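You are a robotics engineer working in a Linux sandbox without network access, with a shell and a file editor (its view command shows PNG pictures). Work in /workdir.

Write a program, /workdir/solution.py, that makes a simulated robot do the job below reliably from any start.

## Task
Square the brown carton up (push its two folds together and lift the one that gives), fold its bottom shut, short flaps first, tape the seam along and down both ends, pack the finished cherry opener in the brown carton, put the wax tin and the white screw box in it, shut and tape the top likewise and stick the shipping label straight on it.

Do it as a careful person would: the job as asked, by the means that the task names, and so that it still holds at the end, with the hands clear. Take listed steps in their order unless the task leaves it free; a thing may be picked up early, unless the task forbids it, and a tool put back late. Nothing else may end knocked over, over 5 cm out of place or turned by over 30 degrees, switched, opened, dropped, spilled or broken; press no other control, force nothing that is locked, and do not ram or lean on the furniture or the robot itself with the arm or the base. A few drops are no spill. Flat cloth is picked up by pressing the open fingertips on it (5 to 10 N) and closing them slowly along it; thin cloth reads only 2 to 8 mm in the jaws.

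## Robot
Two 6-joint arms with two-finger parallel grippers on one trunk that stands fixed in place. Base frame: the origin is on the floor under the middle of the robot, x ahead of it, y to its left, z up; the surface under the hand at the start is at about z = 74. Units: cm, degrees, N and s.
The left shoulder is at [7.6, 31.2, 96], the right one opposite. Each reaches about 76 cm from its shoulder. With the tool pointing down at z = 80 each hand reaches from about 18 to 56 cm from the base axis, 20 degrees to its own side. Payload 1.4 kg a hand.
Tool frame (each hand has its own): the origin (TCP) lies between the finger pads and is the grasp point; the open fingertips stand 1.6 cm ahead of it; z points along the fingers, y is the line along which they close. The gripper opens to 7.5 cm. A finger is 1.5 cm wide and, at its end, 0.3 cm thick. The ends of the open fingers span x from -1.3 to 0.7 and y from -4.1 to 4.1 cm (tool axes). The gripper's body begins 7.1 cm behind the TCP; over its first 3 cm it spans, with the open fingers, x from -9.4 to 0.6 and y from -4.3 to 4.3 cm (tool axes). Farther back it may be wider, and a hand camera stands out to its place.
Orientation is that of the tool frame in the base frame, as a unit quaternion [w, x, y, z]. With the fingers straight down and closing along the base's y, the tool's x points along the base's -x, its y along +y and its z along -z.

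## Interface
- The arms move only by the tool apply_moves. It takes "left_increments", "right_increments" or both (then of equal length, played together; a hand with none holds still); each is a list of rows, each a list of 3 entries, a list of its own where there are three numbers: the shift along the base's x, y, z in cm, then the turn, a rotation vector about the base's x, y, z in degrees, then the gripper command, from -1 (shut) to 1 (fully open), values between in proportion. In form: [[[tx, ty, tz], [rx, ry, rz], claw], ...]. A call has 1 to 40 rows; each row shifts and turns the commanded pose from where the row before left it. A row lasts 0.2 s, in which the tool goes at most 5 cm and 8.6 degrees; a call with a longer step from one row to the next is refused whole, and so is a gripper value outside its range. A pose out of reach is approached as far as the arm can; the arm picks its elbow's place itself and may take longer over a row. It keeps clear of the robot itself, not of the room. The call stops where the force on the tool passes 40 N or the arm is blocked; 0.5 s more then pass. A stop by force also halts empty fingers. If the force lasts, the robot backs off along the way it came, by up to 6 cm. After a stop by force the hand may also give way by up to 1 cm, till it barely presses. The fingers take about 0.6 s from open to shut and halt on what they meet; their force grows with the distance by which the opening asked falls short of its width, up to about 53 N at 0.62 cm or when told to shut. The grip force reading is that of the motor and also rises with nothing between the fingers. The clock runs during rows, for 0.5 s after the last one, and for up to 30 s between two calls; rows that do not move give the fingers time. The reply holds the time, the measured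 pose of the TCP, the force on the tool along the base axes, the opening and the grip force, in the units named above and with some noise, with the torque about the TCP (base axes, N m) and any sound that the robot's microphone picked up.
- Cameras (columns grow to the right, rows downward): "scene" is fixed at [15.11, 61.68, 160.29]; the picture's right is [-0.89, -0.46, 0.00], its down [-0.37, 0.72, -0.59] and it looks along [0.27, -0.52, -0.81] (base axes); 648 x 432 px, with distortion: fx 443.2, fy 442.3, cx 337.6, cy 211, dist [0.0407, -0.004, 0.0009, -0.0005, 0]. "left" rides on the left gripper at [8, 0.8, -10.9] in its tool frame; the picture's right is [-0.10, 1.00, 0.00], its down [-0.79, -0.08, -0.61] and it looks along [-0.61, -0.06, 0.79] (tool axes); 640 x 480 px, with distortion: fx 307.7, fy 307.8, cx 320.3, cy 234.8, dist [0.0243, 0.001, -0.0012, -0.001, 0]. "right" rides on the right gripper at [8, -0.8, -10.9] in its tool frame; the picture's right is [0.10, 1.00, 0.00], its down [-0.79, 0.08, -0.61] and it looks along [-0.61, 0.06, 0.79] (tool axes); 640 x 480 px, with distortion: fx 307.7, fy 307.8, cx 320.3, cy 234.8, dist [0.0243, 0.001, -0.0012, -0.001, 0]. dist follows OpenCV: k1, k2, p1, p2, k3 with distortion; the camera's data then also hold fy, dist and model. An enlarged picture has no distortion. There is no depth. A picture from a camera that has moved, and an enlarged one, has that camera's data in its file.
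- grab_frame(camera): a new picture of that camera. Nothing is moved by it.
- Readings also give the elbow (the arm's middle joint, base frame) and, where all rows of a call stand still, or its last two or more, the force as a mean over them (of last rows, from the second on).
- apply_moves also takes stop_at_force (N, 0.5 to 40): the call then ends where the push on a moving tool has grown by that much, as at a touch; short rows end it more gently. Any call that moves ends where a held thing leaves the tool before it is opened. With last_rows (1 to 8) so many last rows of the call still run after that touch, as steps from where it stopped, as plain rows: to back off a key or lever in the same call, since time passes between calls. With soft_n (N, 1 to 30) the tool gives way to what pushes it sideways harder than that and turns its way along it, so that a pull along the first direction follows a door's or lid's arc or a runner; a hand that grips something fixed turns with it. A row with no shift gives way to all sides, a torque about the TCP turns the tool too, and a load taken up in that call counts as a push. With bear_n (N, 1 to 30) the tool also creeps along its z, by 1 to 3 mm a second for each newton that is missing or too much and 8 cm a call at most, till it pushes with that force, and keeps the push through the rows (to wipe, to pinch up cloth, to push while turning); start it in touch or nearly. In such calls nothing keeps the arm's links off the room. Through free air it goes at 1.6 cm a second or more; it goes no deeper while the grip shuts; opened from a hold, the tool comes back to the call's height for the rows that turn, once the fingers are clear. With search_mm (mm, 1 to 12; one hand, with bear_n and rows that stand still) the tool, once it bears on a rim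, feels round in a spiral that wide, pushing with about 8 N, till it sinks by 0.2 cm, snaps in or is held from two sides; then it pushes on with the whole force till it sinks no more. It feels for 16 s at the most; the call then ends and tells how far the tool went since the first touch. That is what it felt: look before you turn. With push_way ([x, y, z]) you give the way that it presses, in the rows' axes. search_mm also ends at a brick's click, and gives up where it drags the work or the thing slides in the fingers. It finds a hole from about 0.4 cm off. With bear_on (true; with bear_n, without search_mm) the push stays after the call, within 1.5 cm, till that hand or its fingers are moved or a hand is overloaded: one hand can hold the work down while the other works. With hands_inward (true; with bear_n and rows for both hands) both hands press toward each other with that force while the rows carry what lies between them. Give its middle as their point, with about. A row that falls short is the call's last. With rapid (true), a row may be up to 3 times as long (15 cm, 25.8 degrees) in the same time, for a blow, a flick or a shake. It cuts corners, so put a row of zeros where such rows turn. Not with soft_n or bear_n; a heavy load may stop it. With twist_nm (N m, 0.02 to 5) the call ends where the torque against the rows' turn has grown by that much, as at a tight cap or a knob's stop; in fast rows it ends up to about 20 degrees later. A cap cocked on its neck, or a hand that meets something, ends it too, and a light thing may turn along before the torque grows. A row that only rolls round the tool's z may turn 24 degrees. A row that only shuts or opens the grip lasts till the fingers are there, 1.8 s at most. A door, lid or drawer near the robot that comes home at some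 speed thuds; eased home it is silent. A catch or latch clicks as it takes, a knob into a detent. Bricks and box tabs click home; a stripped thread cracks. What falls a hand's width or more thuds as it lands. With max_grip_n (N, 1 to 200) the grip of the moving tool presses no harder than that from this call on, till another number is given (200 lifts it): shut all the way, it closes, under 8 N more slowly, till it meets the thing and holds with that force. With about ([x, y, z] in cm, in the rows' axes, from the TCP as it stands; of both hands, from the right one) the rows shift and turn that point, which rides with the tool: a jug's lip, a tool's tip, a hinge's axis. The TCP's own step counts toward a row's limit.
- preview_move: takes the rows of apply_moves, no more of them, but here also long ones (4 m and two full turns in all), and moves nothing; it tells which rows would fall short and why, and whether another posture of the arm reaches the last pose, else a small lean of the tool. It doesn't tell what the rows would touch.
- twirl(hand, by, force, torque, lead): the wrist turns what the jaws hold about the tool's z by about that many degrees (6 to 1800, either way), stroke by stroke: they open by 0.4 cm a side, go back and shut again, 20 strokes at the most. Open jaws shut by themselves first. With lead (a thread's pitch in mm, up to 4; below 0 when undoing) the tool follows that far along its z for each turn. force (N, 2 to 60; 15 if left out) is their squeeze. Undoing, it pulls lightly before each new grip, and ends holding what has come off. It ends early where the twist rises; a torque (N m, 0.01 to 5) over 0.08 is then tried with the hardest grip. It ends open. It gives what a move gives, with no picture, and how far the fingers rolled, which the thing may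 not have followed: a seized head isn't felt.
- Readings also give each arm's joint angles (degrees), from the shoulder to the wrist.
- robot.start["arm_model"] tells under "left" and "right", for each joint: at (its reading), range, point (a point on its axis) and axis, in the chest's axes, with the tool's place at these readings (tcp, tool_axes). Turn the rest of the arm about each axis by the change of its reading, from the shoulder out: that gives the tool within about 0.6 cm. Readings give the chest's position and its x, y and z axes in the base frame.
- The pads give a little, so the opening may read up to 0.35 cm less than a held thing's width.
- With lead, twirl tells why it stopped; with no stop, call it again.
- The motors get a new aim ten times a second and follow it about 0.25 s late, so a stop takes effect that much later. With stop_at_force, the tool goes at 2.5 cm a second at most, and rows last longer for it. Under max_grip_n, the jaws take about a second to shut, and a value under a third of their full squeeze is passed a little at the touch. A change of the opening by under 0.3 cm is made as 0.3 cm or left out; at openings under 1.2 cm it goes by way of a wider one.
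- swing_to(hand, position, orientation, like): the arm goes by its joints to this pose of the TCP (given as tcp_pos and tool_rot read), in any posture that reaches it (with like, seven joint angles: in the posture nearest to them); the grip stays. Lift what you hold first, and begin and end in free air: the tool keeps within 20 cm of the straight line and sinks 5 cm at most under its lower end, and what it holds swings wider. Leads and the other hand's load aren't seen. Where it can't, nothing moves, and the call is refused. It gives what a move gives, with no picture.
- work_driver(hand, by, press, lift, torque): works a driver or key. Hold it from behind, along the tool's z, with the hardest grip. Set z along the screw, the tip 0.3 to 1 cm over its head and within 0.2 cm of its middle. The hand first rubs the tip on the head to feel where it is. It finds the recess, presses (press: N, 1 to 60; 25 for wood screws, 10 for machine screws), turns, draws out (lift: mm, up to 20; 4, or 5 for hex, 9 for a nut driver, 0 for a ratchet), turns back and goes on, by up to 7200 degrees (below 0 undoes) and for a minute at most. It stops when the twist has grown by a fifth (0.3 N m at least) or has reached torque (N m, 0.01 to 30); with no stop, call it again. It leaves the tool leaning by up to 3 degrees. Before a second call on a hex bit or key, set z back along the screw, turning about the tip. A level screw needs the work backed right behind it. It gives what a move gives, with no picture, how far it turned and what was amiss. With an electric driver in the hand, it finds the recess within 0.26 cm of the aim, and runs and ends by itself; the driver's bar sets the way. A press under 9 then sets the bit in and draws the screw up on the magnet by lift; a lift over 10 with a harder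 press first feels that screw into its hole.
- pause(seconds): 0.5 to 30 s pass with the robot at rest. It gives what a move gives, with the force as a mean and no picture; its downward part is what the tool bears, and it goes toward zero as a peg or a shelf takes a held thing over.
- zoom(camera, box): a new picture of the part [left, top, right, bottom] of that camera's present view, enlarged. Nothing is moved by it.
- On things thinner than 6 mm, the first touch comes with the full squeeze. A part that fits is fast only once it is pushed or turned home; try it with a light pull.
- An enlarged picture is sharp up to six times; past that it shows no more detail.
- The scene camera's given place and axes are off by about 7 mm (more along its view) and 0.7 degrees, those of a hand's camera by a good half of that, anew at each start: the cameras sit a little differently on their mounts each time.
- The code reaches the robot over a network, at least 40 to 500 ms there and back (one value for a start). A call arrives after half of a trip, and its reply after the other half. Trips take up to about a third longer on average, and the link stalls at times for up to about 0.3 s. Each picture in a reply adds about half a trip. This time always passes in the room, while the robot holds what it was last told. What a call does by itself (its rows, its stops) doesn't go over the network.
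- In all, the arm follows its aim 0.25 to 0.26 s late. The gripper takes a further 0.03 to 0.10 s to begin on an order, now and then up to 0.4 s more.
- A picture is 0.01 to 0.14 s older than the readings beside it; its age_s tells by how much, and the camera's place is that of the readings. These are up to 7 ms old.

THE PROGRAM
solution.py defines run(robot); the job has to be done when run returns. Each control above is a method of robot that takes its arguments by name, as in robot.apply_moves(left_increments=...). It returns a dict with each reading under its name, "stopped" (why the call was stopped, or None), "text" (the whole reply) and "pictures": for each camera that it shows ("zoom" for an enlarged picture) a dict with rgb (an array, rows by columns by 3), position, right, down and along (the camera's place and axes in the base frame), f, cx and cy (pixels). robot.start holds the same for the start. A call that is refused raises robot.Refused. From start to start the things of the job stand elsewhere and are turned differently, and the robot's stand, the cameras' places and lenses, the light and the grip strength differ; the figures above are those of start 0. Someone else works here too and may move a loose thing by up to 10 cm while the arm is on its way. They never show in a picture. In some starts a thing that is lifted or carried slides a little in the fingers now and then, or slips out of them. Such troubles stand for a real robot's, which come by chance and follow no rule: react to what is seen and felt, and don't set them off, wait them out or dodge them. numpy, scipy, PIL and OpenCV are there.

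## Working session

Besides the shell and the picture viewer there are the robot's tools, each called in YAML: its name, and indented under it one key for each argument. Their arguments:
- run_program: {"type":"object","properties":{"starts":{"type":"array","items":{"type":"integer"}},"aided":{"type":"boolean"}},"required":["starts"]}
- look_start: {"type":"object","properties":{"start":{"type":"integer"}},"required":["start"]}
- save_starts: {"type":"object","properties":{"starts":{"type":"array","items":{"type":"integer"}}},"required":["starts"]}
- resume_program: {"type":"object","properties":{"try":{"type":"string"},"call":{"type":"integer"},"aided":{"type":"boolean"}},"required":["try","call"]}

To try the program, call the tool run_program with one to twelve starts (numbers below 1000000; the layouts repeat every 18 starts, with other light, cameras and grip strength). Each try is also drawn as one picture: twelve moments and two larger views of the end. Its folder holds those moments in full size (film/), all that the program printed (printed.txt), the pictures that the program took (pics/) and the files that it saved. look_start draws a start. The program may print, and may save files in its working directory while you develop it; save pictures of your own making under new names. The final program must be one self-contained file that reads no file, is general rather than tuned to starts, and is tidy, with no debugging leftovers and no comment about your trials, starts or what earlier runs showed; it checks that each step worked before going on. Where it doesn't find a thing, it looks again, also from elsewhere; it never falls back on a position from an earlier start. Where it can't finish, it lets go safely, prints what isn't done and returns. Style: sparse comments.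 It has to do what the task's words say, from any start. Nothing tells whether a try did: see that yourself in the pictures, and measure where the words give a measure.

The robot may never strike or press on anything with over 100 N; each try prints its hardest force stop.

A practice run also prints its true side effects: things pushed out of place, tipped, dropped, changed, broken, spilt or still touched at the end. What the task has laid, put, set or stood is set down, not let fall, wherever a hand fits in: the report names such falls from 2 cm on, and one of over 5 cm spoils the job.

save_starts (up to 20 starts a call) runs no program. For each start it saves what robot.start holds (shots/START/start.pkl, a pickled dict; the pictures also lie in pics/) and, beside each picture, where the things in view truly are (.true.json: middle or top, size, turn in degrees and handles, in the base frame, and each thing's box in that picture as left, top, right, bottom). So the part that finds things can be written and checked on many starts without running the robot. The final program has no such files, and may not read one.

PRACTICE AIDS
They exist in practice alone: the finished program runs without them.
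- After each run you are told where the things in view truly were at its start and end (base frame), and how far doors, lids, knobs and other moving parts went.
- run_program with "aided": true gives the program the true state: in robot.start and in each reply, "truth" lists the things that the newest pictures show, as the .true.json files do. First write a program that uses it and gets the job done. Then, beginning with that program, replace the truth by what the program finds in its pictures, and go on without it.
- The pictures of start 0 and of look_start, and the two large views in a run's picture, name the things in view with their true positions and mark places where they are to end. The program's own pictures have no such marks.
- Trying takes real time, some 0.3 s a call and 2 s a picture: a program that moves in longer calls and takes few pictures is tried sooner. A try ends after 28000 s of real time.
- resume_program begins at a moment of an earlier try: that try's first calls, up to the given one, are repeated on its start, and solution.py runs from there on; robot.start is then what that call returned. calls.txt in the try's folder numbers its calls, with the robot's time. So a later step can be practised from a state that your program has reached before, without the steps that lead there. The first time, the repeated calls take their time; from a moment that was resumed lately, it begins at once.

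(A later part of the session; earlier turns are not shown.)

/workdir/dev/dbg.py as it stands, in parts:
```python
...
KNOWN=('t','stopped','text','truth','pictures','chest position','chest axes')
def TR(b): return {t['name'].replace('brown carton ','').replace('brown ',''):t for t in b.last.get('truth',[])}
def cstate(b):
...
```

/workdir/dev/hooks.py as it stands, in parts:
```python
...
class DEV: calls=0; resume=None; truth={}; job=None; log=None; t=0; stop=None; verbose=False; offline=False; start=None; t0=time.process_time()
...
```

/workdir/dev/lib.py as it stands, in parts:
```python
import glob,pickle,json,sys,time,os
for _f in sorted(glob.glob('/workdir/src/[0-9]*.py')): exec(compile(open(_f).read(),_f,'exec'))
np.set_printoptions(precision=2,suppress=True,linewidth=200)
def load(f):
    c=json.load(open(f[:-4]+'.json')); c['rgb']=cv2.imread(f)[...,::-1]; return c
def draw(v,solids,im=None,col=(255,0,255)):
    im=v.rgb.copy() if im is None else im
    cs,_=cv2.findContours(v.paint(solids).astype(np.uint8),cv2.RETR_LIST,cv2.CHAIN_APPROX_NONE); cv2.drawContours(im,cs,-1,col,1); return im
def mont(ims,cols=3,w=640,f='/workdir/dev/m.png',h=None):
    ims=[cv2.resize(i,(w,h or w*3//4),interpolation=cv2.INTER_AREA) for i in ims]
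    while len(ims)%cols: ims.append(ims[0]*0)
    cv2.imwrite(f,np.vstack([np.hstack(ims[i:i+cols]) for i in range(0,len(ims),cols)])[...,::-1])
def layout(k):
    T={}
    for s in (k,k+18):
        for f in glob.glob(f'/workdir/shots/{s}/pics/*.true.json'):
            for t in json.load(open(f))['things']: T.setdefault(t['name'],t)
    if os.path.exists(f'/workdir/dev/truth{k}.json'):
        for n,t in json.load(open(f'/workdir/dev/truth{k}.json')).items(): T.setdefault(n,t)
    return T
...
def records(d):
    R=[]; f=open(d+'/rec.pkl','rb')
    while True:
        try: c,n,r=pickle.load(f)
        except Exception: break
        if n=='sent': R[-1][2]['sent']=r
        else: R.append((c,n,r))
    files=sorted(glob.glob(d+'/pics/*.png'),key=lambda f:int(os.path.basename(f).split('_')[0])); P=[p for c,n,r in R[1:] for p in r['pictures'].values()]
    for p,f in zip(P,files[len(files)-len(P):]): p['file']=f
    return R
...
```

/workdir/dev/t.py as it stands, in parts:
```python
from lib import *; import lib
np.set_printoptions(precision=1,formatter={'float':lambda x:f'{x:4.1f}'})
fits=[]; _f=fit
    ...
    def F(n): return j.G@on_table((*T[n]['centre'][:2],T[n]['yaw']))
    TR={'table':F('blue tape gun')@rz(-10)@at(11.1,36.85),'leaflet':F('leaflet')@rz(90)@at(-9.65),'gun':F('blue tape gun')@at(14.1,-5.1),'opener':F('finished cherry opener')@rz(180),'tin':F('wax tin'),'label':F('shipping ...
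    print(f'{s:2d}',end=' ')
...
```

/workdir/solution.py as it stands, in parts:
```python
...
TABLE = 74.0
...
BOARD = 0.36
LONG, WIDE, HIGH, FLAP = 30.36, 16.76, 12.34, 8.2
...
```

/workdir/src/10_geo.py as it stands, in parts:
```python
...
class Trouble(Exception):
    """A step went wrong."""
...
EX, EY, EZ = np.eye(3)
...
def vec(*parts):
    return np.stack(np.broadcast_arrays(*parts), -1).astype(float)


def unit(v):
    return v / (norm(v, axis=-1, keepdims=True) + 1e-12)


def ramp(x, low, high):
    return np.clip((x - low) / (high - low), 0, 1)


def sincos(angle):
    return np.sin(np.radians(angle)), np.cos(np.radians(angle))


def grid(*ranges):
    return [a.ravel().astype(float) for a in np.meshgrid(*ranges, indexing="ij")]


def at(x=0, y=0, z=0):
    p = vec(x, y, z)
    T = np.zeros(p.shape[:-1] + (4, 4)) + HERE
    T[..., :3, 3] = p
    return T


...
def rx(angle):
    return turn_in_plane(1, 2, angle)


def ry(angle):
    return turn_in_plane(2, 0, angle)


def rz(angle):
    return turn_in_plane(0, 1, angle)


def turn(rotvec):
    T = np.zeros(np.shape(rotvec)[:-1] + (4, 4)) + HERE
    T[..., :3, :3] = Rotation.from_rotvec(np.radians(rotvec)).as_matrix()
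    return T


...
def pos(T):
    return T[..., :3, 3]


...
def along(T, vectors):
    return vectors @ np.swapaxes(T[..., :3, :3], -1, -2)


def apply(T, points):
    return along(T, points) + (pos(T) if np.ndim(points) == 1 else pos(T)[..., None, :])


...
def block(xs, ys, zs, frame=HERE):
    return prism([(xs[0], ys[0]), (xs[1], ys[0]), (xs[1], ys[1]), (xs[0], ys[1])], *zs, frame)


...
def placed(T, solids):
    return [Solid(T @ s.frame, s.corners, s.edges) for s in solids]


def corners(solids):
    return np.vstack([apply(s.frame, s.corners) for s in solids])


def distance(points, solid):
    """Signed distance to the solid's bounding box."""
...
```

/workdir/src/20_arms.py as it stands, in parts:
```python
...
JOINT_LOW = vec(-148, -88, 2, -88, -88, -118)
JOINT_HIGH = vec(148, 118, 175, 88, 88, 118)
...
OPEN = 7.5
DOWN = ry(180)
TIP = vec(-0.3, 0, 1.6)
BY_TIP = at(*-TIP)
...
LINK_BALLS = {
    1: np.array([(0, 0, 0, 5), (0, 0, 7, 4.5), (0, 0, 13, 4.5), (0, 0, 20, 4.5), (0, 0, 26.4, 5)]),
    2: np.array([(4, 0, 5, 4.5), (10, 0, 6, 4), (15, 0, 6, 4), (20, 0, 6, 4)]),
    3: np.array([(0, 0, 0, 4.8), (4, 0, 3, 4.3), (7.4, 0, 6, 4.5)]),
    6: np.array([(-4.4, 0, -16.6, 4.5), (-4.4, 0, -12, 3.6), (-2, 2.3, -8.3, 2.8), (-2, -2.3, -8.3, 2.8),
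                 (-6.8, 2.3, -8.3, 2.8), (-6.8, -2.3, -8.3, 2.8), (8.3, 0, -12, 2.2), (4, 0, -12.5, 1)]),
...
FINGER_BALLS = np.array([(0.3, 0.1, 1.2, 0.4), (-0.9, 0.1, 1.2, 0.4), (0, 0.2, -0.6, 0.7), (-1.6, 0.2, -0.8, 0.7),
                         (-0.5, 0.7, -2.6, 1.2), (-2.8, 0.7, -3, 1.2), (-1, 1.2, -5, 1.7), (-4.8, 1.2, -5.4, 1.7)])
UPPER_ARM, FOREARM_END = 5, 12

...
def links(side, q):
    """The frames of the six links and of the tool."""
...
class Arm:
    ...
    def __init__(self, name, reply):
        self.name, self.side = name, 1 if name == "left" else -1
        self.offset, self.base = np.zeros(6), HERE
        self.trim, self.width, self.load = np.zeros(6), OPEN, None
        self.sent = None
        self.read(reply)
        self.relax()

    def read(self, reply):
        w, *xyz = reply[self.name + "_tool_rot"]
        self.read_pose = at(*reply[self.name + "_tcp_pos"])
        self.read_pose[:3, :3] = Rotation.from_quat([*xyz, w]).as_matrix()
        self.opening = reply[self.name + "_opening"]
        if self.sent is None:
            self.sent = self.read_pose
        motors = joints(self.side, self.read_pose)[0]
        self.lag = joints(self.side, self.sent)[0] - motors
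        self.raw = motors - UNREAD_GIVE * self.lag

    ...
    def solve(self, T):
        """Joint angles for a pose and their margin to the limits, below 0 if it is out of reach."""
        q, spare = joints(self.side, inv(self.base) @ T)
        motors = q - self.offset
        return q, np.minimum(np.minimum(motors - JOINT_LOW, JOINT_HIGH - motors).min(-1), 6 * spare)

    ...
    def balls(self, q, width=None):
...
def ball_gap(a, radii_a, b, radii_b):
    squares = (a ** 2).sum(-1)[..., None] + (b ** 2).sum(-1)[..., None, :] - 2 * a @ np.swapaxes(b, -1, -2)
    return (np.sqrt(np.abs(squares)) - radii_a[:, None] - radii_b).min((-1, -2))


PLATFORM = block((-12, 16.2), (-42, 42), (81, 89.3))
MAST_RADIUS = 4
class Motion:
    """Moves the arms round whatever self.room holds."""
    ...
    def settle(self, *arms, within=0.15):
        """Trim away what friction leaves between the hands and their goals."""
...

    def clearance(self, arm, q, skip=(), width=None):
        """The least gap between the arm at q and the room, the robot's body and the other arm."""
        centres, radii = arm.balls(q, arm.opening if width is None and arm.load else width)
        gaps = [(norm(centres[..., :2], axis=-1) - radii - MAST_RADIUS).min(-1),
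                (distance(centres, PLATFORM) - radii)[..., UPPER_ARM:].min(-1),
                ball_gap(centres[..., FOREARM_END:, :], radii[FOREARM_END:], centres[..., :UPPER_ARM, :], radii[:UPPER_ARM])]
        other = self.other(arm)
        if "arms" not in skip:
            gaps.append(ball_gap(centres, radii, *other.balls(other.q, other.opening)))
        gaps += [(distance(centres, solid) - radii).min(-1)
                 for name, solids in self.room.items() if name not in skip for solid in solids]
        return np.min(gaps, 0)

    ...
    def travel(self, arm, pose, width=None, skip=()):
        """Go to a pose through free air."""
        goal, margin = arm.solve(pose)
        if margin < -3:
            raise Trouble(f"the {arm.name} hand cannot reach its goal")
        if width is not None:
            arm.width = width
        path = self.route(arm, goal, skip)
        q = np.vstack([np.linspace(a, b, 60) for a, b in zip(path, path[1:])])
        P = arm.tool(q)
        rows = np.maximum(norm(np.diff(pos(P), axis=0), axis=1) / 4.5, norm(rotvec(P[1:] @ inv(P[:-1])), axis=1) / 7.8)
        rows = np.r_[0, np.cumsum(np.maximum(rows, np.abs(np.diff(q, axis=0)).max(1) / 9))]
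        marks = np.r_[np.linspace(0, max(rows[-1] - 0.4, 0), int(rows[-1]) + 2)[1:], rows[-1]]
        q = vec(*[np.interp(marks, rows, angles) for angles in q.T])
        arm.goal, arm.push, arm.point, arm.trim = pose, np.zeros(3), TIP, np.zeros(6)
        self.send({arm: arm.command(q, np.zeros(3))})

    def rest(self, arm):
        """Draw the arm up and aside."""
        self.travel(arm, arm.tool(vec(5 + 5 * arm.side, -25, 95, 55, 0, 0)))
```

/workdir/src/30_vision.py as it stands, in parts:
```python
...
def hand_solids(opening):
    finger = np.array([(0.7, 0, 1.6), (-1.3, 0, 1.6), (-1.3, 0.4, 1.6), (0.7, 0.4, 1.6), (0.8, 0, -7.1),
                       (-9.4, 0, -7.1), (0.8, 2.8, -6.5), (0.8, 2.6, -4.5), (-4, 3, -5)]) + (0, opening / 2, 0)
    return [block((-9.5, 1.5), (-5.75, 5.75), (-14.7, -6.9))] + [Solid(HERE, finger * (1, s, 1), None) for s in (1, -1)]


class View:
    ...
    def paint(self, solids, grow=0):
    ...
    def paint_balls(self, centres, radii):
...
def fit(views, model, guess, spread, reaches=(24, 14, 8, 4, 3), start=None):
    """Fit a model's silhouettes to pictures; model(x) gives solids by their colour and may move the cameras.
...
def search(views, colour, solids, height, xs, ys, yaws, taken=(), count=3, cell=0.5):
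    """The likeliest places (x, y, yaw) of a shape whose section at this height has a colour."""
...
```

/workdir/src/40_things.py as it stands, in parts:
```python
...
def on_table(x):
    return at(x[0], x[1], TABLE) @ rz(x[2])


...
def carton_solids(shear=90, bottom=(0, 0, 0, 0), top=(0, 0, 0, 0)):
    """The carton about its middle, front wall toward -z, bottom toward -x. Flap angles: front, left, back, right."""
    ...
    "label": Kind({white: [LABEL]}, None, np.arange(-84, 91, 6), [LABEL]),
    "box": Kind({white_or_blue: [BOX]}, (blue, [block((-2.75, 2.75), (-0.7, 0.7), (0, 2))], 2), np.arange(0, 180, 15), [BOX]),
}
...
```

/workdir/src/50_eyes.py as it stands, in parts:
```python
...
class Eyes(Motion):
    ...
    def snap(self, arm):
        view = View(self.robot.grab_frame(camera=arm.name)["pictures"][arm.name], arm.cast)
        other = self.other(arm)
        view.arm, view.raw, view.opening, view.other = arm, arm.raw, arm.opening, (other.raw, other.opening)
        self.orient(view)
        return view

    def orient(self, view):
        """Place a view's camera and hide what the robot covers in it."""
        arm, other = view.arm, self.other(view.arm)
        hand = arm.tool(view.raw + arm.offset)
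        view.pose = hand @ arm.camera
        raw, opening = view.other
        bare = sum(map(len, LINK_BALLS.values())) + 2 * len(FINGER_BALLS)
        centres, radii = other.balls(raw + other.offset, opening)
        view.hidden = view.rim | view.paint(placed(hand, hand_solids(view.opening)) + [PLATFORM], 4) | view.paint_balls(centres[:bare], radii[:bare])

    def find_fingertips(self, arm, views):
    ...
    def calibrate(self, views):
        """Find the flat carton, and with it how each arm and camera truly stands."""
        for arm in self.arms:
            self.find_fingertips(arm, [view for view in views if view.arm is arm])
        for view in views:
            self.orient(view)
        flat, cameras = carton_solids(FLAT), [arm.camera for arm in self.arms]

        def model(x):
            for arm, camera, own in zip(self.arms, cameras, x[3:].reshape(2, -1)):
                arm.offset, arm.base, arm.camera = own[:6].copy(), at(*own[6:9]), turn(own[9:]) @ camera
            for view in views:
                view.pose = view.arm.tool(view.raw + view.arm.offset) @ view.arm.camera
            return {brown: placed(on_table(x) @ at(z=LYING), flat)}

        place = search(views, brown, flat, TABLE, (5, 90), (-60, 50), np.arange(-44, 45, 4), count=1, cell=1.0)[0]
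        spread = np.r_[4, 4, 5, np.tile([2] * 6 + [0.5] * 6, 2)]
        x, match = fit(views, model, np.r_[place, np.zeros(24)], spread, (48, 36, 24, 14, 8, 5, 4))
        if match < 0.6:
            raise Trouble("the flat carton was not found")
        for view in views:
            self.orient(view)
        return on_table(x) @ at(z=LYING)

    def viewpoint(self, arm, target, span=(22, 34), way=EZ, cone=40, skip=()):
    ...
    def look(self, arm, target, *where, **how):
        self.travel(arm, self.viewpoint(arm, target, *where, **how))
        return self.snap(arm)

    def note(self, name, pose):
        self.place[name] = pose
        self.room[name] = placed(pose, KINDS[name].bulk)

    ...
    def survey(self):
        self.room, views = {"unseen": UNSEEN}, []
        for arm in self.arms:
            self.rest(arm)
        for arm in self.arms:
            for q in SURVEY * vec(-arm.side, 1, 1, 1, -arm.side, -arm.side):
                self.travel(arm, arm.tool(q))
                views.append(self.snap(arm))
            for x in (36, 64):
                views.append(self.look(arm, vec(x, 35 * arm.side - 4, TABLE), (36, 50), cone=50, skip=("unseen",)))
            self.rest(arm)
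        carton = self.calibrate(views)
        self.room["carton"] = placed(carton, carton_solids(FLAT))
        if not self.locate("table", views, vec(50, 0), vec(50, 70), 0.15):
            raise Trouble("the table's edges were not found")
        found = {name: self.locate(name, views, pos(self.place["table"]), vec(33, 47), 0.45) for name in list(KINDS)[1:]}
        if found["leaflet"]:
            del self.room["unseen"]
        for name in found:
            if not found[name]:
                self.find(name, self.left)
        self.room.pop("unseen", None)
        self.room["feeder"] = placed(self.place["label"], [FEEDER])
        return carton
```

View /workdir/dev/m.png

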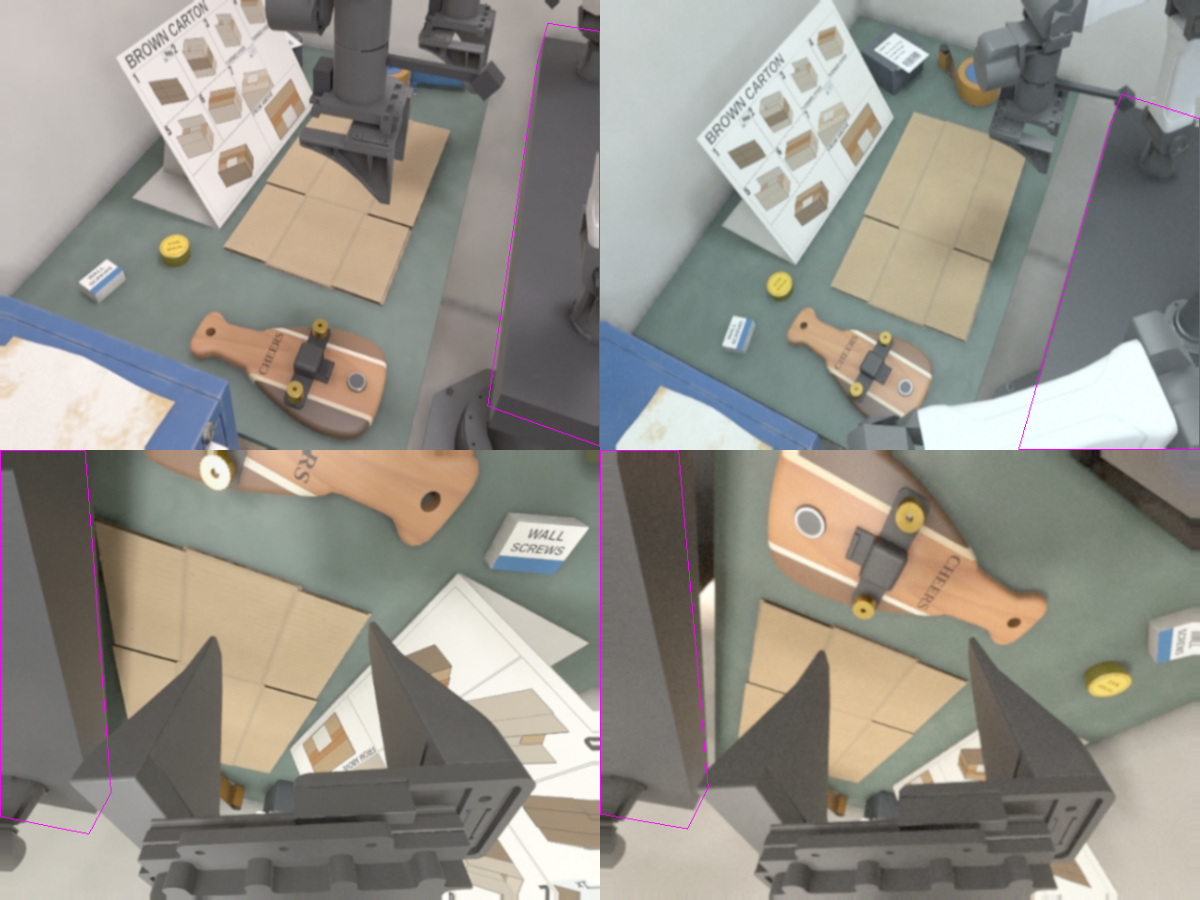

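```bash
cd /workdir && python3 - <<'E'
import re
def sub(f,a,b,n=1):
    s=open(f).read(); assert a in s,(f,a); open(f,'w').write(s.replace(a,b) if n==0 else s.replace(a,b,n))
open('dev/ed.py','w').write('''import glob
def F(k): return glob.glob(f'/workdir/src/{k}_*.py')[0] if isinstance(k,int) else '/workdir/dev/'+k
def sub(k,a,b,all=False):
    s=open(F(k)).read(); assert s.count(a)==1 or (all and a in s),(k,s.count(a),a); open(F(k),'w').write(s.replace(a,b))
def redef(k,name,text):
    """replace a def (method or function) by name"""
    import re
    s=open(F(k)).read(); m=re.search(r'^( *)def '+name+r'\\(.*\\n(?:(?:\\1 +.*)?\\n)*',s,re.M); assert m,name
    old=m.group(0); tail=old[len(old.rstrip('\\n')):]
    open(F(k),'w').write(s[:m.start()]+(text.strip('\\n')+tail if text else '')+s[m.end():])
''')
exec(open('dev/ed.py').read())
sub(20,'block((-12, 16.2), (-42, 42), (81, 89.3))','block((-12, 16), (-40.5, 40.5), (81, 89))')
sub(20,'UPPER_ARM, FOREARM_END = 5, 12','UPPER_ARM, FOREARM_END, BARE_ARM = 5, 12, 36')
redef(20,'clearance','''
    def clearance(self, arm, q, skip=(), width=None, touch=()):
        """The least gap between the arm at q and all else; its fingertips and load may touch the things named."""
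        centres, radii = arm.balls(q, arm.opening if width is None and arm.load else width)
        gaps = [(norm(centres[..., :2], axis=-1) - radii - MAST_RADIUS).min(-1),
                (distance(centres, PLATFORM) - radii)[..., UPPER_ARM:].min(-1),
                ball_gap(centres[..., FOREARM_END:, :], radii[FOREARM_END:], centres[..., :UPPER_ARM, :], radii[:UPPER_ARM])]
        other = self.other(arm)
        if "arms" not in skip:
            gaps.append(ball_gap(centres, radii, *other.balls(other.q, other.opening)))
        spared = np.where((radii < 1) | (np.arange(len(radii)) >= BARE_ARM), -99, radii)
        gaps += [(distance(centres, solid) - (spared if name in touch else radii)).min(-1)
                 for name, solids in self.room.items() if name not in skip for solid in solids]
        return np.min(gaps, 0)
''')
redef(20,'rate','''
    def rate(self, arm, poses, room=2.5, **how):
        """How comfortably the arm stands at each pose: 1 at best, below 0 where it cannot."""
        q, margin = arm.solve(poses)
        rating = np.asarray(np.minimum(margin / 12, 1))
        near = rating > -0.5
        rating[near] = np.minimum(rating[near], self.clearance(arm, q[near], **how) / room)
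        return rating

    def choose(self, arm, ways, cost=0, least=-0.2, **how):
        """The number of the best of several ways, each a stack of poses."""
        rating = self.rate(arm, ways, **how).reshape(len(ways), -1).min(1)
        if rating.max() < least:
            raise Trouble(f"the {arm.name} hand has no room to work")
        return np.argmax(np.minimum(rating, 4 * rating - 1) - cost)
''')
sub(20,'''        if width is not None:
            arm.width = width
''','''        other = self.other(arm)
        if ball_gap(*arm.balls(goal, width), *other.balls(other.q)) < 3 and other.idle:
            self.rest(other)
        arm.width, arm.idle = arm.width if width is None else width, False
''')
sub(20,'self.trim, self.width, self.load = np.zeros(6), OPEN, None','self.trim, self.width, self.load, self.idle = np.zeros(6), OPEN, None, False')
sub(50,'''        bare = sum(map(len, LINK_BALLS.values())) + 2 * len(FINGER_BALLS)
''','')
sub(50,'''        view.hidden = view.rim | view.paint(placed(hand, hand_solids(view.opening)) + [PLATFORM], 4) | view.paint_balls(centres[:bare], radii[:bare])''',
'''        view.hidden = view.rim | view.paint(placed(hand, hand_solids(view.opening)) + [PLATFORM], 4)
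        view.hidden |= view.paint_balls(centres[:BARE_ARM], radii[:BARE_ARM])''')
sub(50,'''*where, **how))
''','''*where, **how))
        arm.idle = not arm.load
''')
sub(40,'(blue, [block((-2.75, 2.75), (-0.7, 0.7), (0, 2))], 2)','(white_or_blue, [BOX], 1)')
E
cat > src/60_carton.py <<'E'

# ---------------------------------------------------------------- the carton

WORK_SPOT = vec(37, 0)
RISE = {1: HIGH / 2 + FLAP, 0: LYING, -1: HIGH / 2 + BOARD}  # by quarter turns: bottom up, lying, upright
SHEAR, FLAPS = 3, slice(4, 8)

# A long flap's angle, how far the fingertip has gone in, its height, and the push inward and downward.
CREASE = np.array([(0, -0.3, 6.4, 1, 0), (10, 0.9, 6.4, 4, 0.7), (20, 2.1, 6.1, 6.5, 2.3), (30, 3.2, 5.7, 8, 4.5),
                   (45, 4.5, 4.7, 8, 5.5), (60, 5.3, 3.5, 6.5, 5.5), (75, 5.6, 2, 3.5, 5.5), (90, 5.6, 0.3, 0, 8)])


def lean(arm, pitch, inward, camera=1):
    """A hand set by its fingertips, leaning in from its own side, the camera outside (1) or inside (-1)."""
    return ry(pitch) @ rz(-arm.side * inward) @ ry(90) @ rz(90 * arm.side * camera) @ BY_TIP


def edge_points(solids):
    ends = np.vstack([corners([solid])[solid.edges] for solid in solids])
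    points = np.linspace(ends[:, 0], ends[:, 1], 7).reshape(-1, 3)
    return points[np.unique(np.round(points / 1.5), axis=0, return_index=True)[1]]


class Carton(Eyes):
    """Shapes and turns the carton. Its state: x, y, yaw, shear, and the four flaps of the end in work."""

    def __init__(self, robot):
        super().__init__(robot)
        self.state, self.turns, self.sealed = None, 0, False

    def shape(self, state):
        return carton_solids(state[SHEAR], *(([90] * 4, state[FLAPS]) if self.sealed else (state[FLAPS], [0] * 4)))

    def standing(self, state, turns):
        return placed(on_table(state) @ at(z=RISE[turns]) @ ry(90 * turns), self.shape(state))

    def note_carton(self, part=slice(0), value=0):
        self.state[part] = value
        self.room["carton"] = self.standing(self.state, self.turns)

    @property
    def mouth(self):
        """The middle of the upper end, at the long flaps' hinges."""
        return on_table(self.state) @ at(z=RISE[self.turns] + HIGH / 2)

    def long_flap(self, side):
        return 5 + side * self.turns

    def fit_carton(self, views, state, turns, reaches=(36, 24, 14, 8, 5, 4)):
        spread = np.r_[3, 3, 8, 1 if self.sealed else 15, np.where(state[FLAPS] > 80, 1, 15 if turns else 3)]
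        return fit(views, lambda x: {brown: self.standing(x, turns)}, state, spread, reaches)

    def see_carton(self, *doubts):
        """Measure the carton; doubts are other states, as (part, value), that it may be in."""
        states = [self.state] + [self.state.copy() for _ in doubts]
        for state, (part, value) in zip(states[1:], doubts):
            state[part] = value
        shifts = sorted(vec(*grid([0, -8, 8], [0, -8, 8])), key=norm)
        for span in ((30, 42), (38, 52)):
            middle = corners(self.room["carton"]).mean(0)
            views = [self.look(arm, middle, span, vec(-0.3, 0.7 * arm.side, 0.8), 35, ("carton",)) for arm in self.arms if not arm.load]
            best = 0, self.state, self.turns
            for shift in shifts:
                for turns in sorted(RISE, key=lambda k: k != self.turns):
                    for state in states:
                        if best[0] < 0.72:
                            state, match = self.fit_carton(views, np.r_[state[:2] + shift, state[2:]], turns)
                            best = max(best, (match - 0.1 * (turns != self.turns), state, turns), key=lambda b: b[0])
            if best[0] > 0.55:
                _, self.state, self.turns = best
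                return self.note_carton()
        raise Trouble("the carton was not found")

    def confirm_carton(self):
        """A last glance from where the hands hover."""
        state, match = self.fit_carton([self.snap(arm) for arm in self.arms if not arm.load], self.state, self.turns, (30, 16, 10, 7))
        if match < 0.4 or norm(state[:2] - self.state[:2]) > 1.2:
            raise Trouble("the carton is not where it was")

    def gap(self, points):
        """The least gap between each stack of points and what stands on or over the table."""
        solids = [PLATFORM] + [s for name, parts in self.room.items() if name not in ("carton", "table") for s in parts]
        return np.min([distance(points, solid).min(-1) for solid in solids], 0)

    def fold_pose(self, arm, frame, shear, upright=0, gap=0):
        """A hand at its fold: the left one at the lower, the right one at the one that rises."""
        s, c = sincos(shear)
        if arm is self.left:
            return frame @ at(0, LONG / 2 + 0.3 + gap, 0.2 + 0.4 * ramp(shear, 15, 40)) @ rx(upright - 35 - 25 * ramp(shear, 30, 110)) @ DOWN @ BY_TIP
        return frame @ at(0, -LONG / 2 - 0.3 - WIDE * c - gap, 0.4 + WIDE * s) @ rx(28 - 8 * ramp(shear, 20, 120) - upright) @ DOWN @ BY_TIP

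    def square_up(self):
        self.see_carton((SHEAR, FLAT), (SHEAR, 30), (SHEAR, 60), (SHEAR, 86))
        if self.state[SHEAR] < 81:
            self.bend_walls(self.state[SHEAR] if self.state[SHEAR] > 6 else FLAT)
            self.see_carton((SHEAR, FLAT), (SHEAR, 30), (SHEAR, 60))
        if self.state[SHEAR] < 81:
            raise Trouble("the carton is not square")

    def bend_walls(self, shear):
        """Pinch the two folds, slide the carton to where there is room, raise it and bend it past square."""
        def rating(arm, *where):
            return self.rate(arm, self.fold_pose(arm, *where), skip=("carton", "arms"), width=0, touch=("table",), room=1.5)

        us, uprights = np.arange(-4.5, 5, 1.5), np.arange(0, 31, 5.0)
        merits = np.array([rating(arm, on_table(self.state) @ at(us[:, None]), shear, uprights, 1) - uprights / 100 for arm in self.arms])
        k = np.argmax(merits.max(2).min(0) - np.abs(us) / 30)
        u, uprights = us[k], uprights[merits[:, k].argmax(1)]
        first = on_table(self.state) @ at(u)

        spots = on_table((*grid(np.arange(29, 44, 0.5), self.state[1] + np.arange(-10, 11)), 0))
        sweep = edge_points(placed(at(z=LYING), carton_solids(shear) + carton_solids(90)))
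        merit = np.min([rating(arm, spots @ at(u), shear) for arm in self.arms], 0) + np.minimum(self.gap(apply(spots, sweep)) / 2.5, 1)
        second = spots[np.argmax(merit - norm(pos(spots)[:, :2] - (WORK_SPOT[0], self.state[1]), axis=1) / 40)] @ at(u)
        shifts = np.arange(-14.0, 1)
        tips = self.fold_pose(self.left, second @ at(y=shifts), 130)
        merit = self.rate(self.left, tips, skip=("carton", "arms", "table"), width=0)
        shift = shifts[np.argmax(merit - np.abs(second[1, 3] + shifts - WORK_SPOT[1]) / 40)]

        def pinch(frame, gap, push, share=1):
            self.move(*[arm.way(at(z=low) @ self.fold_pose(arm, frame, shear, upright * share, gap), along(frame, -arm.side * push * EY))
                        for arm, upright, low in zip(self.arms, uprights, lows)], step=0.7)

        for arm, upright in zip(self.arms, uprights):
            self.travel(arm, at(z=7) @ self.fold_pose(arm, first, shear, upright, 1), 0)
        self.confirm_carton()
        lows = [self.feel_table(arm, self.fold_pose(arm, first, shear, upright, 1)) for arm, upright in zip(self.arms, uprights)]
        pinch(first, 1, 0)
        self.settle(*self.arms)
        pinch(first, 0, 5)
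        pinch(second, 0, 5, 0)

        angles = np.r_[shear, shear, np.arange(shear + 3, 134, 4), np.arange(128, 89, -8)]
        s, c = sincos(angles)
        push = unit(vec(0, LONG + WIDE * c, -WIDE * s)) * np.interp(angles, (10, 20, 35, 60), (18, 13, 9, 7))[:, None]
        push[0] *= 0.5
        push[-5:] *= np.linspace(0.8, 0, 5)[:, None]
        frames = second @ at(y=shift * ramp(np.maximum.accumulate(angles), shear + 15, max(90, shear + 40)))
        self.move(self.left.way(at(z=lows[0]) @ self.fold_pose(self.left, frames, angles), -push * EY),
                  self.right.way(at(z=lows[1]) @ self.fold_pose(self.right, frames, angles), push), step=0.8)
        self.note_carton(slice(4), (second[0, 3] - u, second[1, 3] + shift, 0, 87))
        self.move(*[arm.way(at(0, 3 * arm.side, [1, 4]) @ arm.goal) for arm in self.arms])

    def feel_table(self, arm, pose):
        """Go to a pose; if it is at the table, feel by how much the table lies higher than thought."""
        height = apply(pose, TIP)[2] - TABLE - 0.15
        if height > 1.5:
            self.move(arm.way(pose))
            return 0.0
        self.move(arm.way(at(z=1.8 - height) @ pose))
        self.settle(arm)
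        self.move(arm.way(at(z=-height) @ pose, [0 * EZ, -4 * EZ]), step=0.6)
        low = apply(arm.pose, TIP)[2] - TABLE - 0.15
        if low > 1:
            raise Trouble("a fingertip came down on something")
        return low

    def best_spot(self, turns):
        """The spot nearest to the work spot that leaves room round the carton."""
        spots = vec(*grid(np.arange(29, 44), np.arange(-6, 7)), 0)
        points = edge_points(self.standing(np.r_[0, 0, 0, self.state[SHEAR:]], turns))
        merit = np.minimum(self.gap(points + spots[:, None]), 3.5)
        return spots[np.argmax(merit - 0.3 * norm(spots[:, :2] - WORK_SPOT, axis=1))]

    def centre_carton(self, within=2.5):
        spot = self.best_spot(self.turns)
        if norm(spot[:2] - self.state[:2]) > within or abs(self.state[2]) > 2.5 * within:
            self.carry(self.turns)
            self.see_carton()

    def turn_carton(self, turns):
        self.see_carton()
        while self.turns != turns:
            self.centre_carton(3.5)
            wanted = self.turns + np.sign(turns - self.turns)
            self.carry(wanted)
            self.see_carton()
            if self.turns != wanted:
                raise Trouble("the carton did not turn over")

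    def carry(self, turns):
        """Take the carton between the open hands to its best spot, with at most a quarter turn."""
        turning = turns - self.turns
        shares = np.r_[0, np.linspace(0, 1, 9), 1]
        spots = self.state[:3] + np.outer(shares, self.best_spot(turns) - self.state[:3])
        tilts, points = ry(90 * (self.turns + turning * shares)), edge_points(self.shape(self.state))
        lift = np.r_[0, np.full(9, 2.0 * abs(turning)), 0]
        path = on_table(spots.T) @ at(z=lift - apply(tilts, points)[..., 2].min(1)) @ tilts
        shifts = np.arange(-6, 6.1, 0.5)
        merit = np.minimum(self.gap(apply(at(shifts[:, None]) @ path[1:-1], points)), 2.5) - 0.1 * np.abs(shifts)[:, None]
        path[1:-1] = at(shifts[merit.argmax(0)]) @ path[1:-1]
        path = path @ inv(tilts[5]) @ at(z=2 * abs(turning))

        pitch, inward = grid(np.arange(40, 111, 5), np.arange(50, 81, 5))
        ways = []
        for arm in self.arms:
            options = path @ at(y=arm.side * (LONG / 2 + BOARD + 0.3)) @ lean(arm, pitch, inward, -1)[:, None]
            options = np.concatenate([at(y=2.5 * arm.side) @ options[:, :1], options, at(y=2.5 * arm.side) @ options[:, -1:]], 1)
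            ways.append(options[self.choose(arm, options, np.abs(inward - 62) / 100, skip=("carton", "arms"), width=OPEN)])
            self.travel(arm, ways[-1][0], OPEN)
        self.confirm_carton()
        self.settle(*self.arms, within=0.3)
        order = np.r_[1, 1:12, 11, 12]
        squeeze = np.r_[0, np.ones(11), 0, 0]
        self.move(*[arm.way(way[order], squeeze[:, None] * (-8 * arm.side * path[np.clip(order - 1, 0, 10), :3, 1] + 0.7 * EZ))
                    for arm, way in zip(self.arms, ways)], step=1.0, spin=4)
        self.turns = turns
        self.note_carton(slice(3), spots[-1])

    def fold_short_flaps(self):
        """Both at once, and far past level, since they spring back."""
        self.see_carton((slice(5, 8, 2), 50), (slice(5, 8, 2), 90))
        self.centre_carton()
        angles = np.r_[-15:165:10, 163]
        s, c = sincos(angles)
        ways = []
        for arm in self.arms:
            tips = at(0, arm.side * (LONG / 2 - 6 * s + 0.5 * c), 6 * c + 0.5 * s - 0.3)
            ways.append(self.mouth @ tips @ lean(arm, 85, np.interp(angles, (0, 60, 100, 135, 180), (50, 40, 30, 15, -3))))
            self.travel(arm, ways[-1][0], 0)
        self.confirm_carton()
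        self.move(*[arm.way(way, along(self.mouth, vec(0, -2 * arm.side * c, -2 * s))) for arm, way in zip(self.arms, ways)], step=1.3)
        self.move(*[arm.way(way[angles > 30][::-1]) for arm, way in zip(self.arms, ways)])
        self.note_carton(slice(5, 8, 2), 92)
        self.move(*[arm.way(at(0, 4 * arm.side, 2) @ arm.goal) for arm in self.arms])
        self.see_carton((5, 40), (7, 40), (slice(5, 8, 2), 40))
        if self.state[5:8:2].min() < 75:
            raise Trouble("a short flap stands up")

    def crease(self, side):
        """Fold the near (-1) or far (1) long flap with one hand, while the other props the opposite wall."""
        flap = self.long_flap(side)
        if self.state[flap] > 44:
            return
        self.centre_carton()
        arm, prop = self.arms[::-side]
        angle, inward, height, push, press = CREASE.T
        tips = self.mouth @ at(side * (LYING - np.r_[-2, inward, inward[-1]]), 0, np.r_[height[0], height, 7])
        pitch, slant = grid(np.arange(55, 106, 5), np.arange(30, 61, 5))
        options = tips @ lean(arm, pitch[:, None] + (side < 0) * np.r_[0, angle, 45] / 4, slant[:, None])
        way = options[self.choose(arm, options, (np.abs(pitch - 80 - 15 * side) + np.abs(slant - 45)) / 60, skip=("carton", "arms"), width=0)]

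        pitch, slant, roll = grid(np.arange(30, 111, 10), np.arange(15, 76, 10), np.arange(0, 181, 30))
        spots = self.mouth @ at(side * (LYING + vec(2.5, 0.5)), 0, -1.5)
        options = spots @ (lean(prop, pitch, slant) @ at(*TIP) @ rz(-prop.side * roll) @ BY_TIP)[:, None]
        swept = arm.balls(arm.solve(way[[0, 4, 6, 8, 9]])[0], 0)
        apart = ball_gap(*prop.balls(prop.solve(options[:, 1])[0], 0), swept[0].reshape(-1, 3), np.tile(swept[1], 5))
        hold = options[self.choose(prop, options, np.maximum(2 - apart, 0), skip=("arms",), width=0, touch=("carton",), room=1)]

        self.travel(prop, hold[0], 0)
        self.travel(arm, way[0], 0)
        self.confirm_carton()
        self.settle(*self.arms, within=0.3)
        self.move(arm.way(way[1:-1], along(self.mouth, vec(-side * push, 0, -press))),
                  prop.way(hold[1], along(self.mouth, vec(side * push, 0, 0))), step=0.9)
        self.move(arm.way(way[-1]), prop.way(hold[0]))
        self.note_carton(flap, 52)
        self.see_carton((flap, 5), (flap, 30))
        if self.state[flap] < 44:
            raise Trouble("a long flap stands up")
E
sed -i 's/spots = self.mouth @ at(side \* (LYING + vec(2.5, 0.5))/spots = self.mouth @ at(-side * (LYING + vec(2.5, 0.5))/' src/60_carton.py
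python3 - <<'E'
exec(open('/workdir/dev/ed.py').read())
sub(50,'''        return on_table(x) @ at(z=LYING)
''','''        return x[:3]
''')
sub(50,'placed(carton, carton_solids(FLAT))','placed(on_table(carton) @ at(z=LYING), carton_solids(FLAT))')
sub(60,'''    def shape(self''','''    def look_round(self):
        self.state = np.r_[self.survey(), FLAT, np.zeros(4)]

    def shape(self''')
open(F(90),'w').write('''

class Job(Carton):
    def steps(self):
        return [("look round", self.look_round), ("square the carton up", self.square_up),
                ("turn its bottom up", lambda: self.turn_carton(1)),
                ("fold the bottom's short flaps", self.fold_short_flaps),
                ("fold the bottom's long flaps", lambda: [self.crease(side) for side in (1, -1)])]

    def work(self, first=0):
        steps = self.steps()
        for k in range(first, len(steps)):
            try:
                self.attempt(k, steps[k][1])
            except Trouble as trouble:
                print(f"Stopped: {trouble}. Not done: " + "; ".join(name for name, _ in steps[k:]) + ".")
                return

    def attempt(self, k, step):
        step()


def run(robot):
    Job(robot).work()
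''')
E
cat > dev/mock.py <<'E'
exec(open('/workdir/dev/lib.py').read())
DEV.offline=True
class Mock:
    def __init__(s):
        s.P={n:links(k,vec(5+5*k,-25,95,55,0,0))[-1] for n,k in(('left',1),('right',-1))}; s.w={'left':7.5,'right':7.5}; s.rows=0; s.job=None; s.start=s.rep(); s.worst=(9,)
    def rep(s):
        r=dict(stopped=None,text='',pictures={})
        for n,P in s.P.items():
            q=Rotation.from_matrix(P[:3,:3]).as_quat(); r[n+'_tool_rot']=[q[3],*q[:3]]; r[n+'_tcp_pos']=pos(P); r[n+'_opening']=s.w[n]
            r['pictures'][n]=dict(f=307,cx=4,cy=3,rgb=np.zeros((6,8,3),np.uint8),position=apply(P,vec(8,0,-10.9)),right=along(P,EY),along=along(P,vec(-.61,0,.79)))
        return r
    def apply_moves(s,**k):
        for a in s.job.arms:
            s.P[a.name]=a.goal; s.w[a.name]=max(a.width,2.2 if a.load else 0)
        s.rows+=max(len(v) for n,v in k.items() if 'incr' in n)+3; return dict(s.rep(),sent=[a.goal for a in s.job.arms],heard='rip')
    def pause(s,**k): return s.rep()
def world(k):
    T=layout(k); W={}
    def F(n): return on_table((*T[n]['centre'][:2],T[n]['yaw']))
    g=F('blue tape gun')
    W['table']=g@rz(-10)@at(11.1,36.85); W['gun']=g@at(14.1,-5.1)
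    W['leaflet']=F('leaflet')@rz(90)@at(-9.65) if 'leaflet' in T else g@rz(-10)@at(23,36)
    W['opener']=F('finished cherry opener')@rz(180); W['tin']=F('wax tin'); W['label']=F('shipping label')@rz(90); W['box']=F('white screw box')
    c=T['brown carton']; return W,vec(*c['centre'][:2],c['yaw']+90)
LOG=[]
def mock(k):
    r=Mock(); j=r.job=DEV.job=Job(r); W,c=world(k)
    for n,P in W.items(): j.note(n,P)
    j.room['feeder']=placed(W['label'],[FEEDER]); j.state=np.r_[c,FLAT,0,0,0,0]; j.note_carton(); j.home=W['gun']
    return j
Job.snap=lambda s,a: None
Job.fit_carton=lambda s,v,state,turns,*a: (state.copy(),1)
Job.locate=lambda s,*a,**k: True
_choose=Motion.choose
def choose(s,arm,ways,cost=0,least=-.2,**how):
    k=_choose(s,arm,ways,cost,-99,**how); r=s.rate(arm,ways[k],**how).min(); name=sys._getframe(1).f_code.co_name
    if r<WARN: LOG.append(f'{name}:{arm.name[0]}{r:.1f}'+why(s,arm,ways[k],**how))
    return k
def why(s,arm,P,skip=(),room=2.5,**how):
    P=P.reshape(-1,4,4); q,m=arm.solve(P); c={n:s.clearance(arm,q,skip=[x for x in list(s.room)+['arms'] if x!=n],**how)/room for n in ['self']+list(s.room)+['arms'] if n not in skip}; c['joint']=m/12
    n=min(c,key=lambda n:c[n].min()); i=c[n].argmin(); return f'({n}@{i}'+(f' q{np.minimum(q[i]-JOINT_LOW,JOINT_HIGH-q[i]).argmin()+1}' if n=='joint' else '')+')'
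Motion.choose=choose; WARN=.5
_move=Motion.move
def move(s,*ways,**o):
    name=sys._getframe(1).f_code.co_name
    for a,P,F,p in ways:
        how=dict(skip=['carton','arms']+SKIP,touch=list(s.room),room=1.5); r=s.rate(a,P,**how).min()
        if r<.15: LOG.append(f'{name}>{a.name[0]}{r:.1f}'+why(s,a,P,**how))
    _move(s,*ways,**o)
Motion.move=move; SKIP=[]
def trial(f,ks=range(18)):
    for k in ks:
        j=mock(k); LOG.clear(); t=time.time()
        try: f(j)
        except Trouble as e: LOG.append(f'!! {e} '+'<'.join(x.name for x in traceback.extract_tb(e.__traceback__)[:1:-1]))
        print(k,' '.join(dict.fromkeys(map(str,LOG))),f'| {j.robot.rows*.2:.0f}s cpu{time.time()-t:.0f}',flush=True)
KS=[int(a) for a in sys.argv[1:]] or range(18)
E
cat > /tmp/a.py <<'E'
exec(open('/workdir/dev/mock.py').read())
def f(j):
    j.square_up(); LOG.append(j.state[:2]); j.turn_carton(1); LOG.append(j.state[:2].copy()); j.fold_short_flaps(); j.crease(1); j.crease(-1)
    j.sealed=True; j.note_carton(FLAPS,0); j.turn_carton(-1); LOG.append('UP');LOG.append(j.state[:2].copy()); j.fold_short_flaps(); j.crease(1); j.crease(-1)
trial(f,KS)
E
dev/py /tmp/a.py 0 1 3 9 10
```

```text
0 [ 35.5 -12.6] carry:l-0.2(table@12) carry>l-0.4(table@13) [37. -1.] carry:l-0.2(table@0) carry:l0.0(table@0) UP [37. -2.] | 252s cpu9
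1 pinch>l0.1(opener@0) bend_walls>l0.1(opener@0) [31.  -5.2] carry:l0.3(joint@12 q4) carry:r0.1(self@1) carry>r0.1(self@0) [34.  0.] carry:l0.1(joint@0 q4) carry:r0.1(joint@0 q4) carry>l0.1(joint@2 q4) carry:l0.4(opener@12) carry:r-0.1(gun@0) carry>r-0.2(gun@13) UP | 242s cpu8
3 [ 34. -13.] carry:l0.1(table@12) carry:l-0.1(table@12) carry>l-0.2(table@13) [37. -2.] carry:l-0.9(table@12) carry>l-1.5(table@13) UP [37. -1.] | 257s cpu7
9 [39.5  0.2] carry:r0.4(joint@12 q4) [37.  0.] crease:r0.4(carton@1) carry:l0.3(joint@0 q4) UP | 241s cpu9
10 feel_table>r0.1(gun@0) pinch>l0.1(opener@0) bend_walls>l0.1(opener@0) [ 36.  -16.3] carry:l0.2(opener@7) carry:r-0.1(table@0) carry:l0.3(opener@1) [37. -4.] carry:l0.3(opener@11) carry:l0.0(opener@11) carry>l0.1(opener@11) UP | 251s cpu7
```

```bash
cd /workdir && cat > /tmp/b.py <<'E'
exec(open('/workdir/dev/mock.py').read())
np.set_printoptions(formatter={'float':lambda x:f'{x:4.1f}'})
pitch,inward=grid(np.arange(20,131,5),np.arange(50,91,5))
for k in (1,3,10,9):
  j=mock(k); j.state[3]=90
  for t0,t1 in ((0,1),(0,-1)):
    j.sealed=t1<0
    for cam in (-1,1):
      out=[]
      for y in (-9,-6,-3,0,3):
        sh=np.linspace(0,1,5); tilts=ry(90*(t0+(t1-t0)*sh)); pts=edge_points(j.shape(j.state))
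        path=on_table((34 if k==1 else 37,y,0))@at(z=np.r_[0,2,2,2,0]-apply(tilts,pts)[...,2].min(1))@tilts@inv(tilts[2])@at(z=2.5)
        r=[]
        for a in j.arms:
            o=path@at(y=a.side*np.r_[18,15.7,15.7,15.7,18])@lean(a,pitch,inward,cam)[:,None]
            R=j.rate(a,o,skip=('carton','arms'),width=OPEN).min(1); r.append(R.max())
            if y==-3: b=(pitch[R.argmax()],inward[R.argmax()])
        out.append(np.array(r))
      print(k,t1,cam,*out,*b)
E
dev/py /tmp/b.py
```

```text
1 1 -1 [ 0.6 -0.9] [ 1.0 -0.2] [ 1.0  0.3] [ 0.7  0.4] [ 0.4  0.9] 75.0 50.0
1 1 1 [ 0.7 -1.2] [ 0.6 -0.5] [ 0.3 -0.1] [ 0.1  0.1] [-0.1  0.3] 70.0 60.0
1 -1 -1 [ 0.6 -0.9] [ 0.7 -0.7] [ 0.7 -0.3] [ 0.3 -0.1] [ 0.2  0.6] 90.0 50.0
1 -1 1 [ 0.2 -1.5] [ 0.4 -0.2] [ 0.3  0.0] [ 0.4  0.0] [ 0.0  0.1] 80.0 55.0
3 1 -1 [ 0.6  0.3] [ 0.4  0.6] [ 0.2  0.8] [-0.9  1.0] [-1.0  1.0] 60.0 60.0
3 1 1 [ 0.9 -0.4] [ 0.7 -0.1] [ 0.4 -0.1] [ 0.0  0.2] [-0.7  0.5] 65.0 60.0
3 -1 -1 [-0.1 -0.1] [-0.1  0.8] [-0.2  0.8] [-1.3  0.9] [-1.8  1.0] 70.0 55.0
3 -1 1 [ 0.8 -0.7] [ 0.5 -0.1] [ 0.2  0.2] [ 0.1  0.4] [-0.9  0.7] 75.0 55.0
10 1 -1 [ 0.6  0.5] [ 0.7  0.6] [ 0.5  0.8] [-0.3  1.0] [-0.5  1.0] 60.0 60.0
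10 1 1 [ 0.9 -0.4] [ 0.7 -0.1] [ 0.5 -0.1] [ 0.2  0.2] [-0.7  0.5] 65.0 60.0
10 -1 -1 [ 0.1  0.1] [ 0.1  0.8] [-0.1  0.8] [-1.3  0.9] [-1.8  1.0] 70.0 55.0
10 -1 1 [ 0.6 -0.7] [ 0.4 -0.1] [ 0.2  0.2] [ 0.1  0.4] [-0.9  0.7] 75.0 55.0
9 1 -1 [ 0.8 -1.3] [ 1.0 -1.4] [ 1.0 -0.1] [ 0.8  0.8] [ 0.6  0.8] 60.0 50.0
9 1 1 [ 0.9 -0.8] [ 0.8 -0.1] [ 0.5 -0.1] [ 0.2  0.2] [-0.1  0.4] 65.0 60.0
9 -1 -1 [ 0.8 -1.4] [ 1.0 -1.0] [ 1.0 -0.2] [ 0.4  0.7] [ 0.0  0.8] 70.0 50.0
9 -1 1 [ 1.0 -0.8] [ 0.8 -0.1] [ 0.3  0.2] [ 0.2  0.2] [ 0.2  0.2] 75.0 55.0
```

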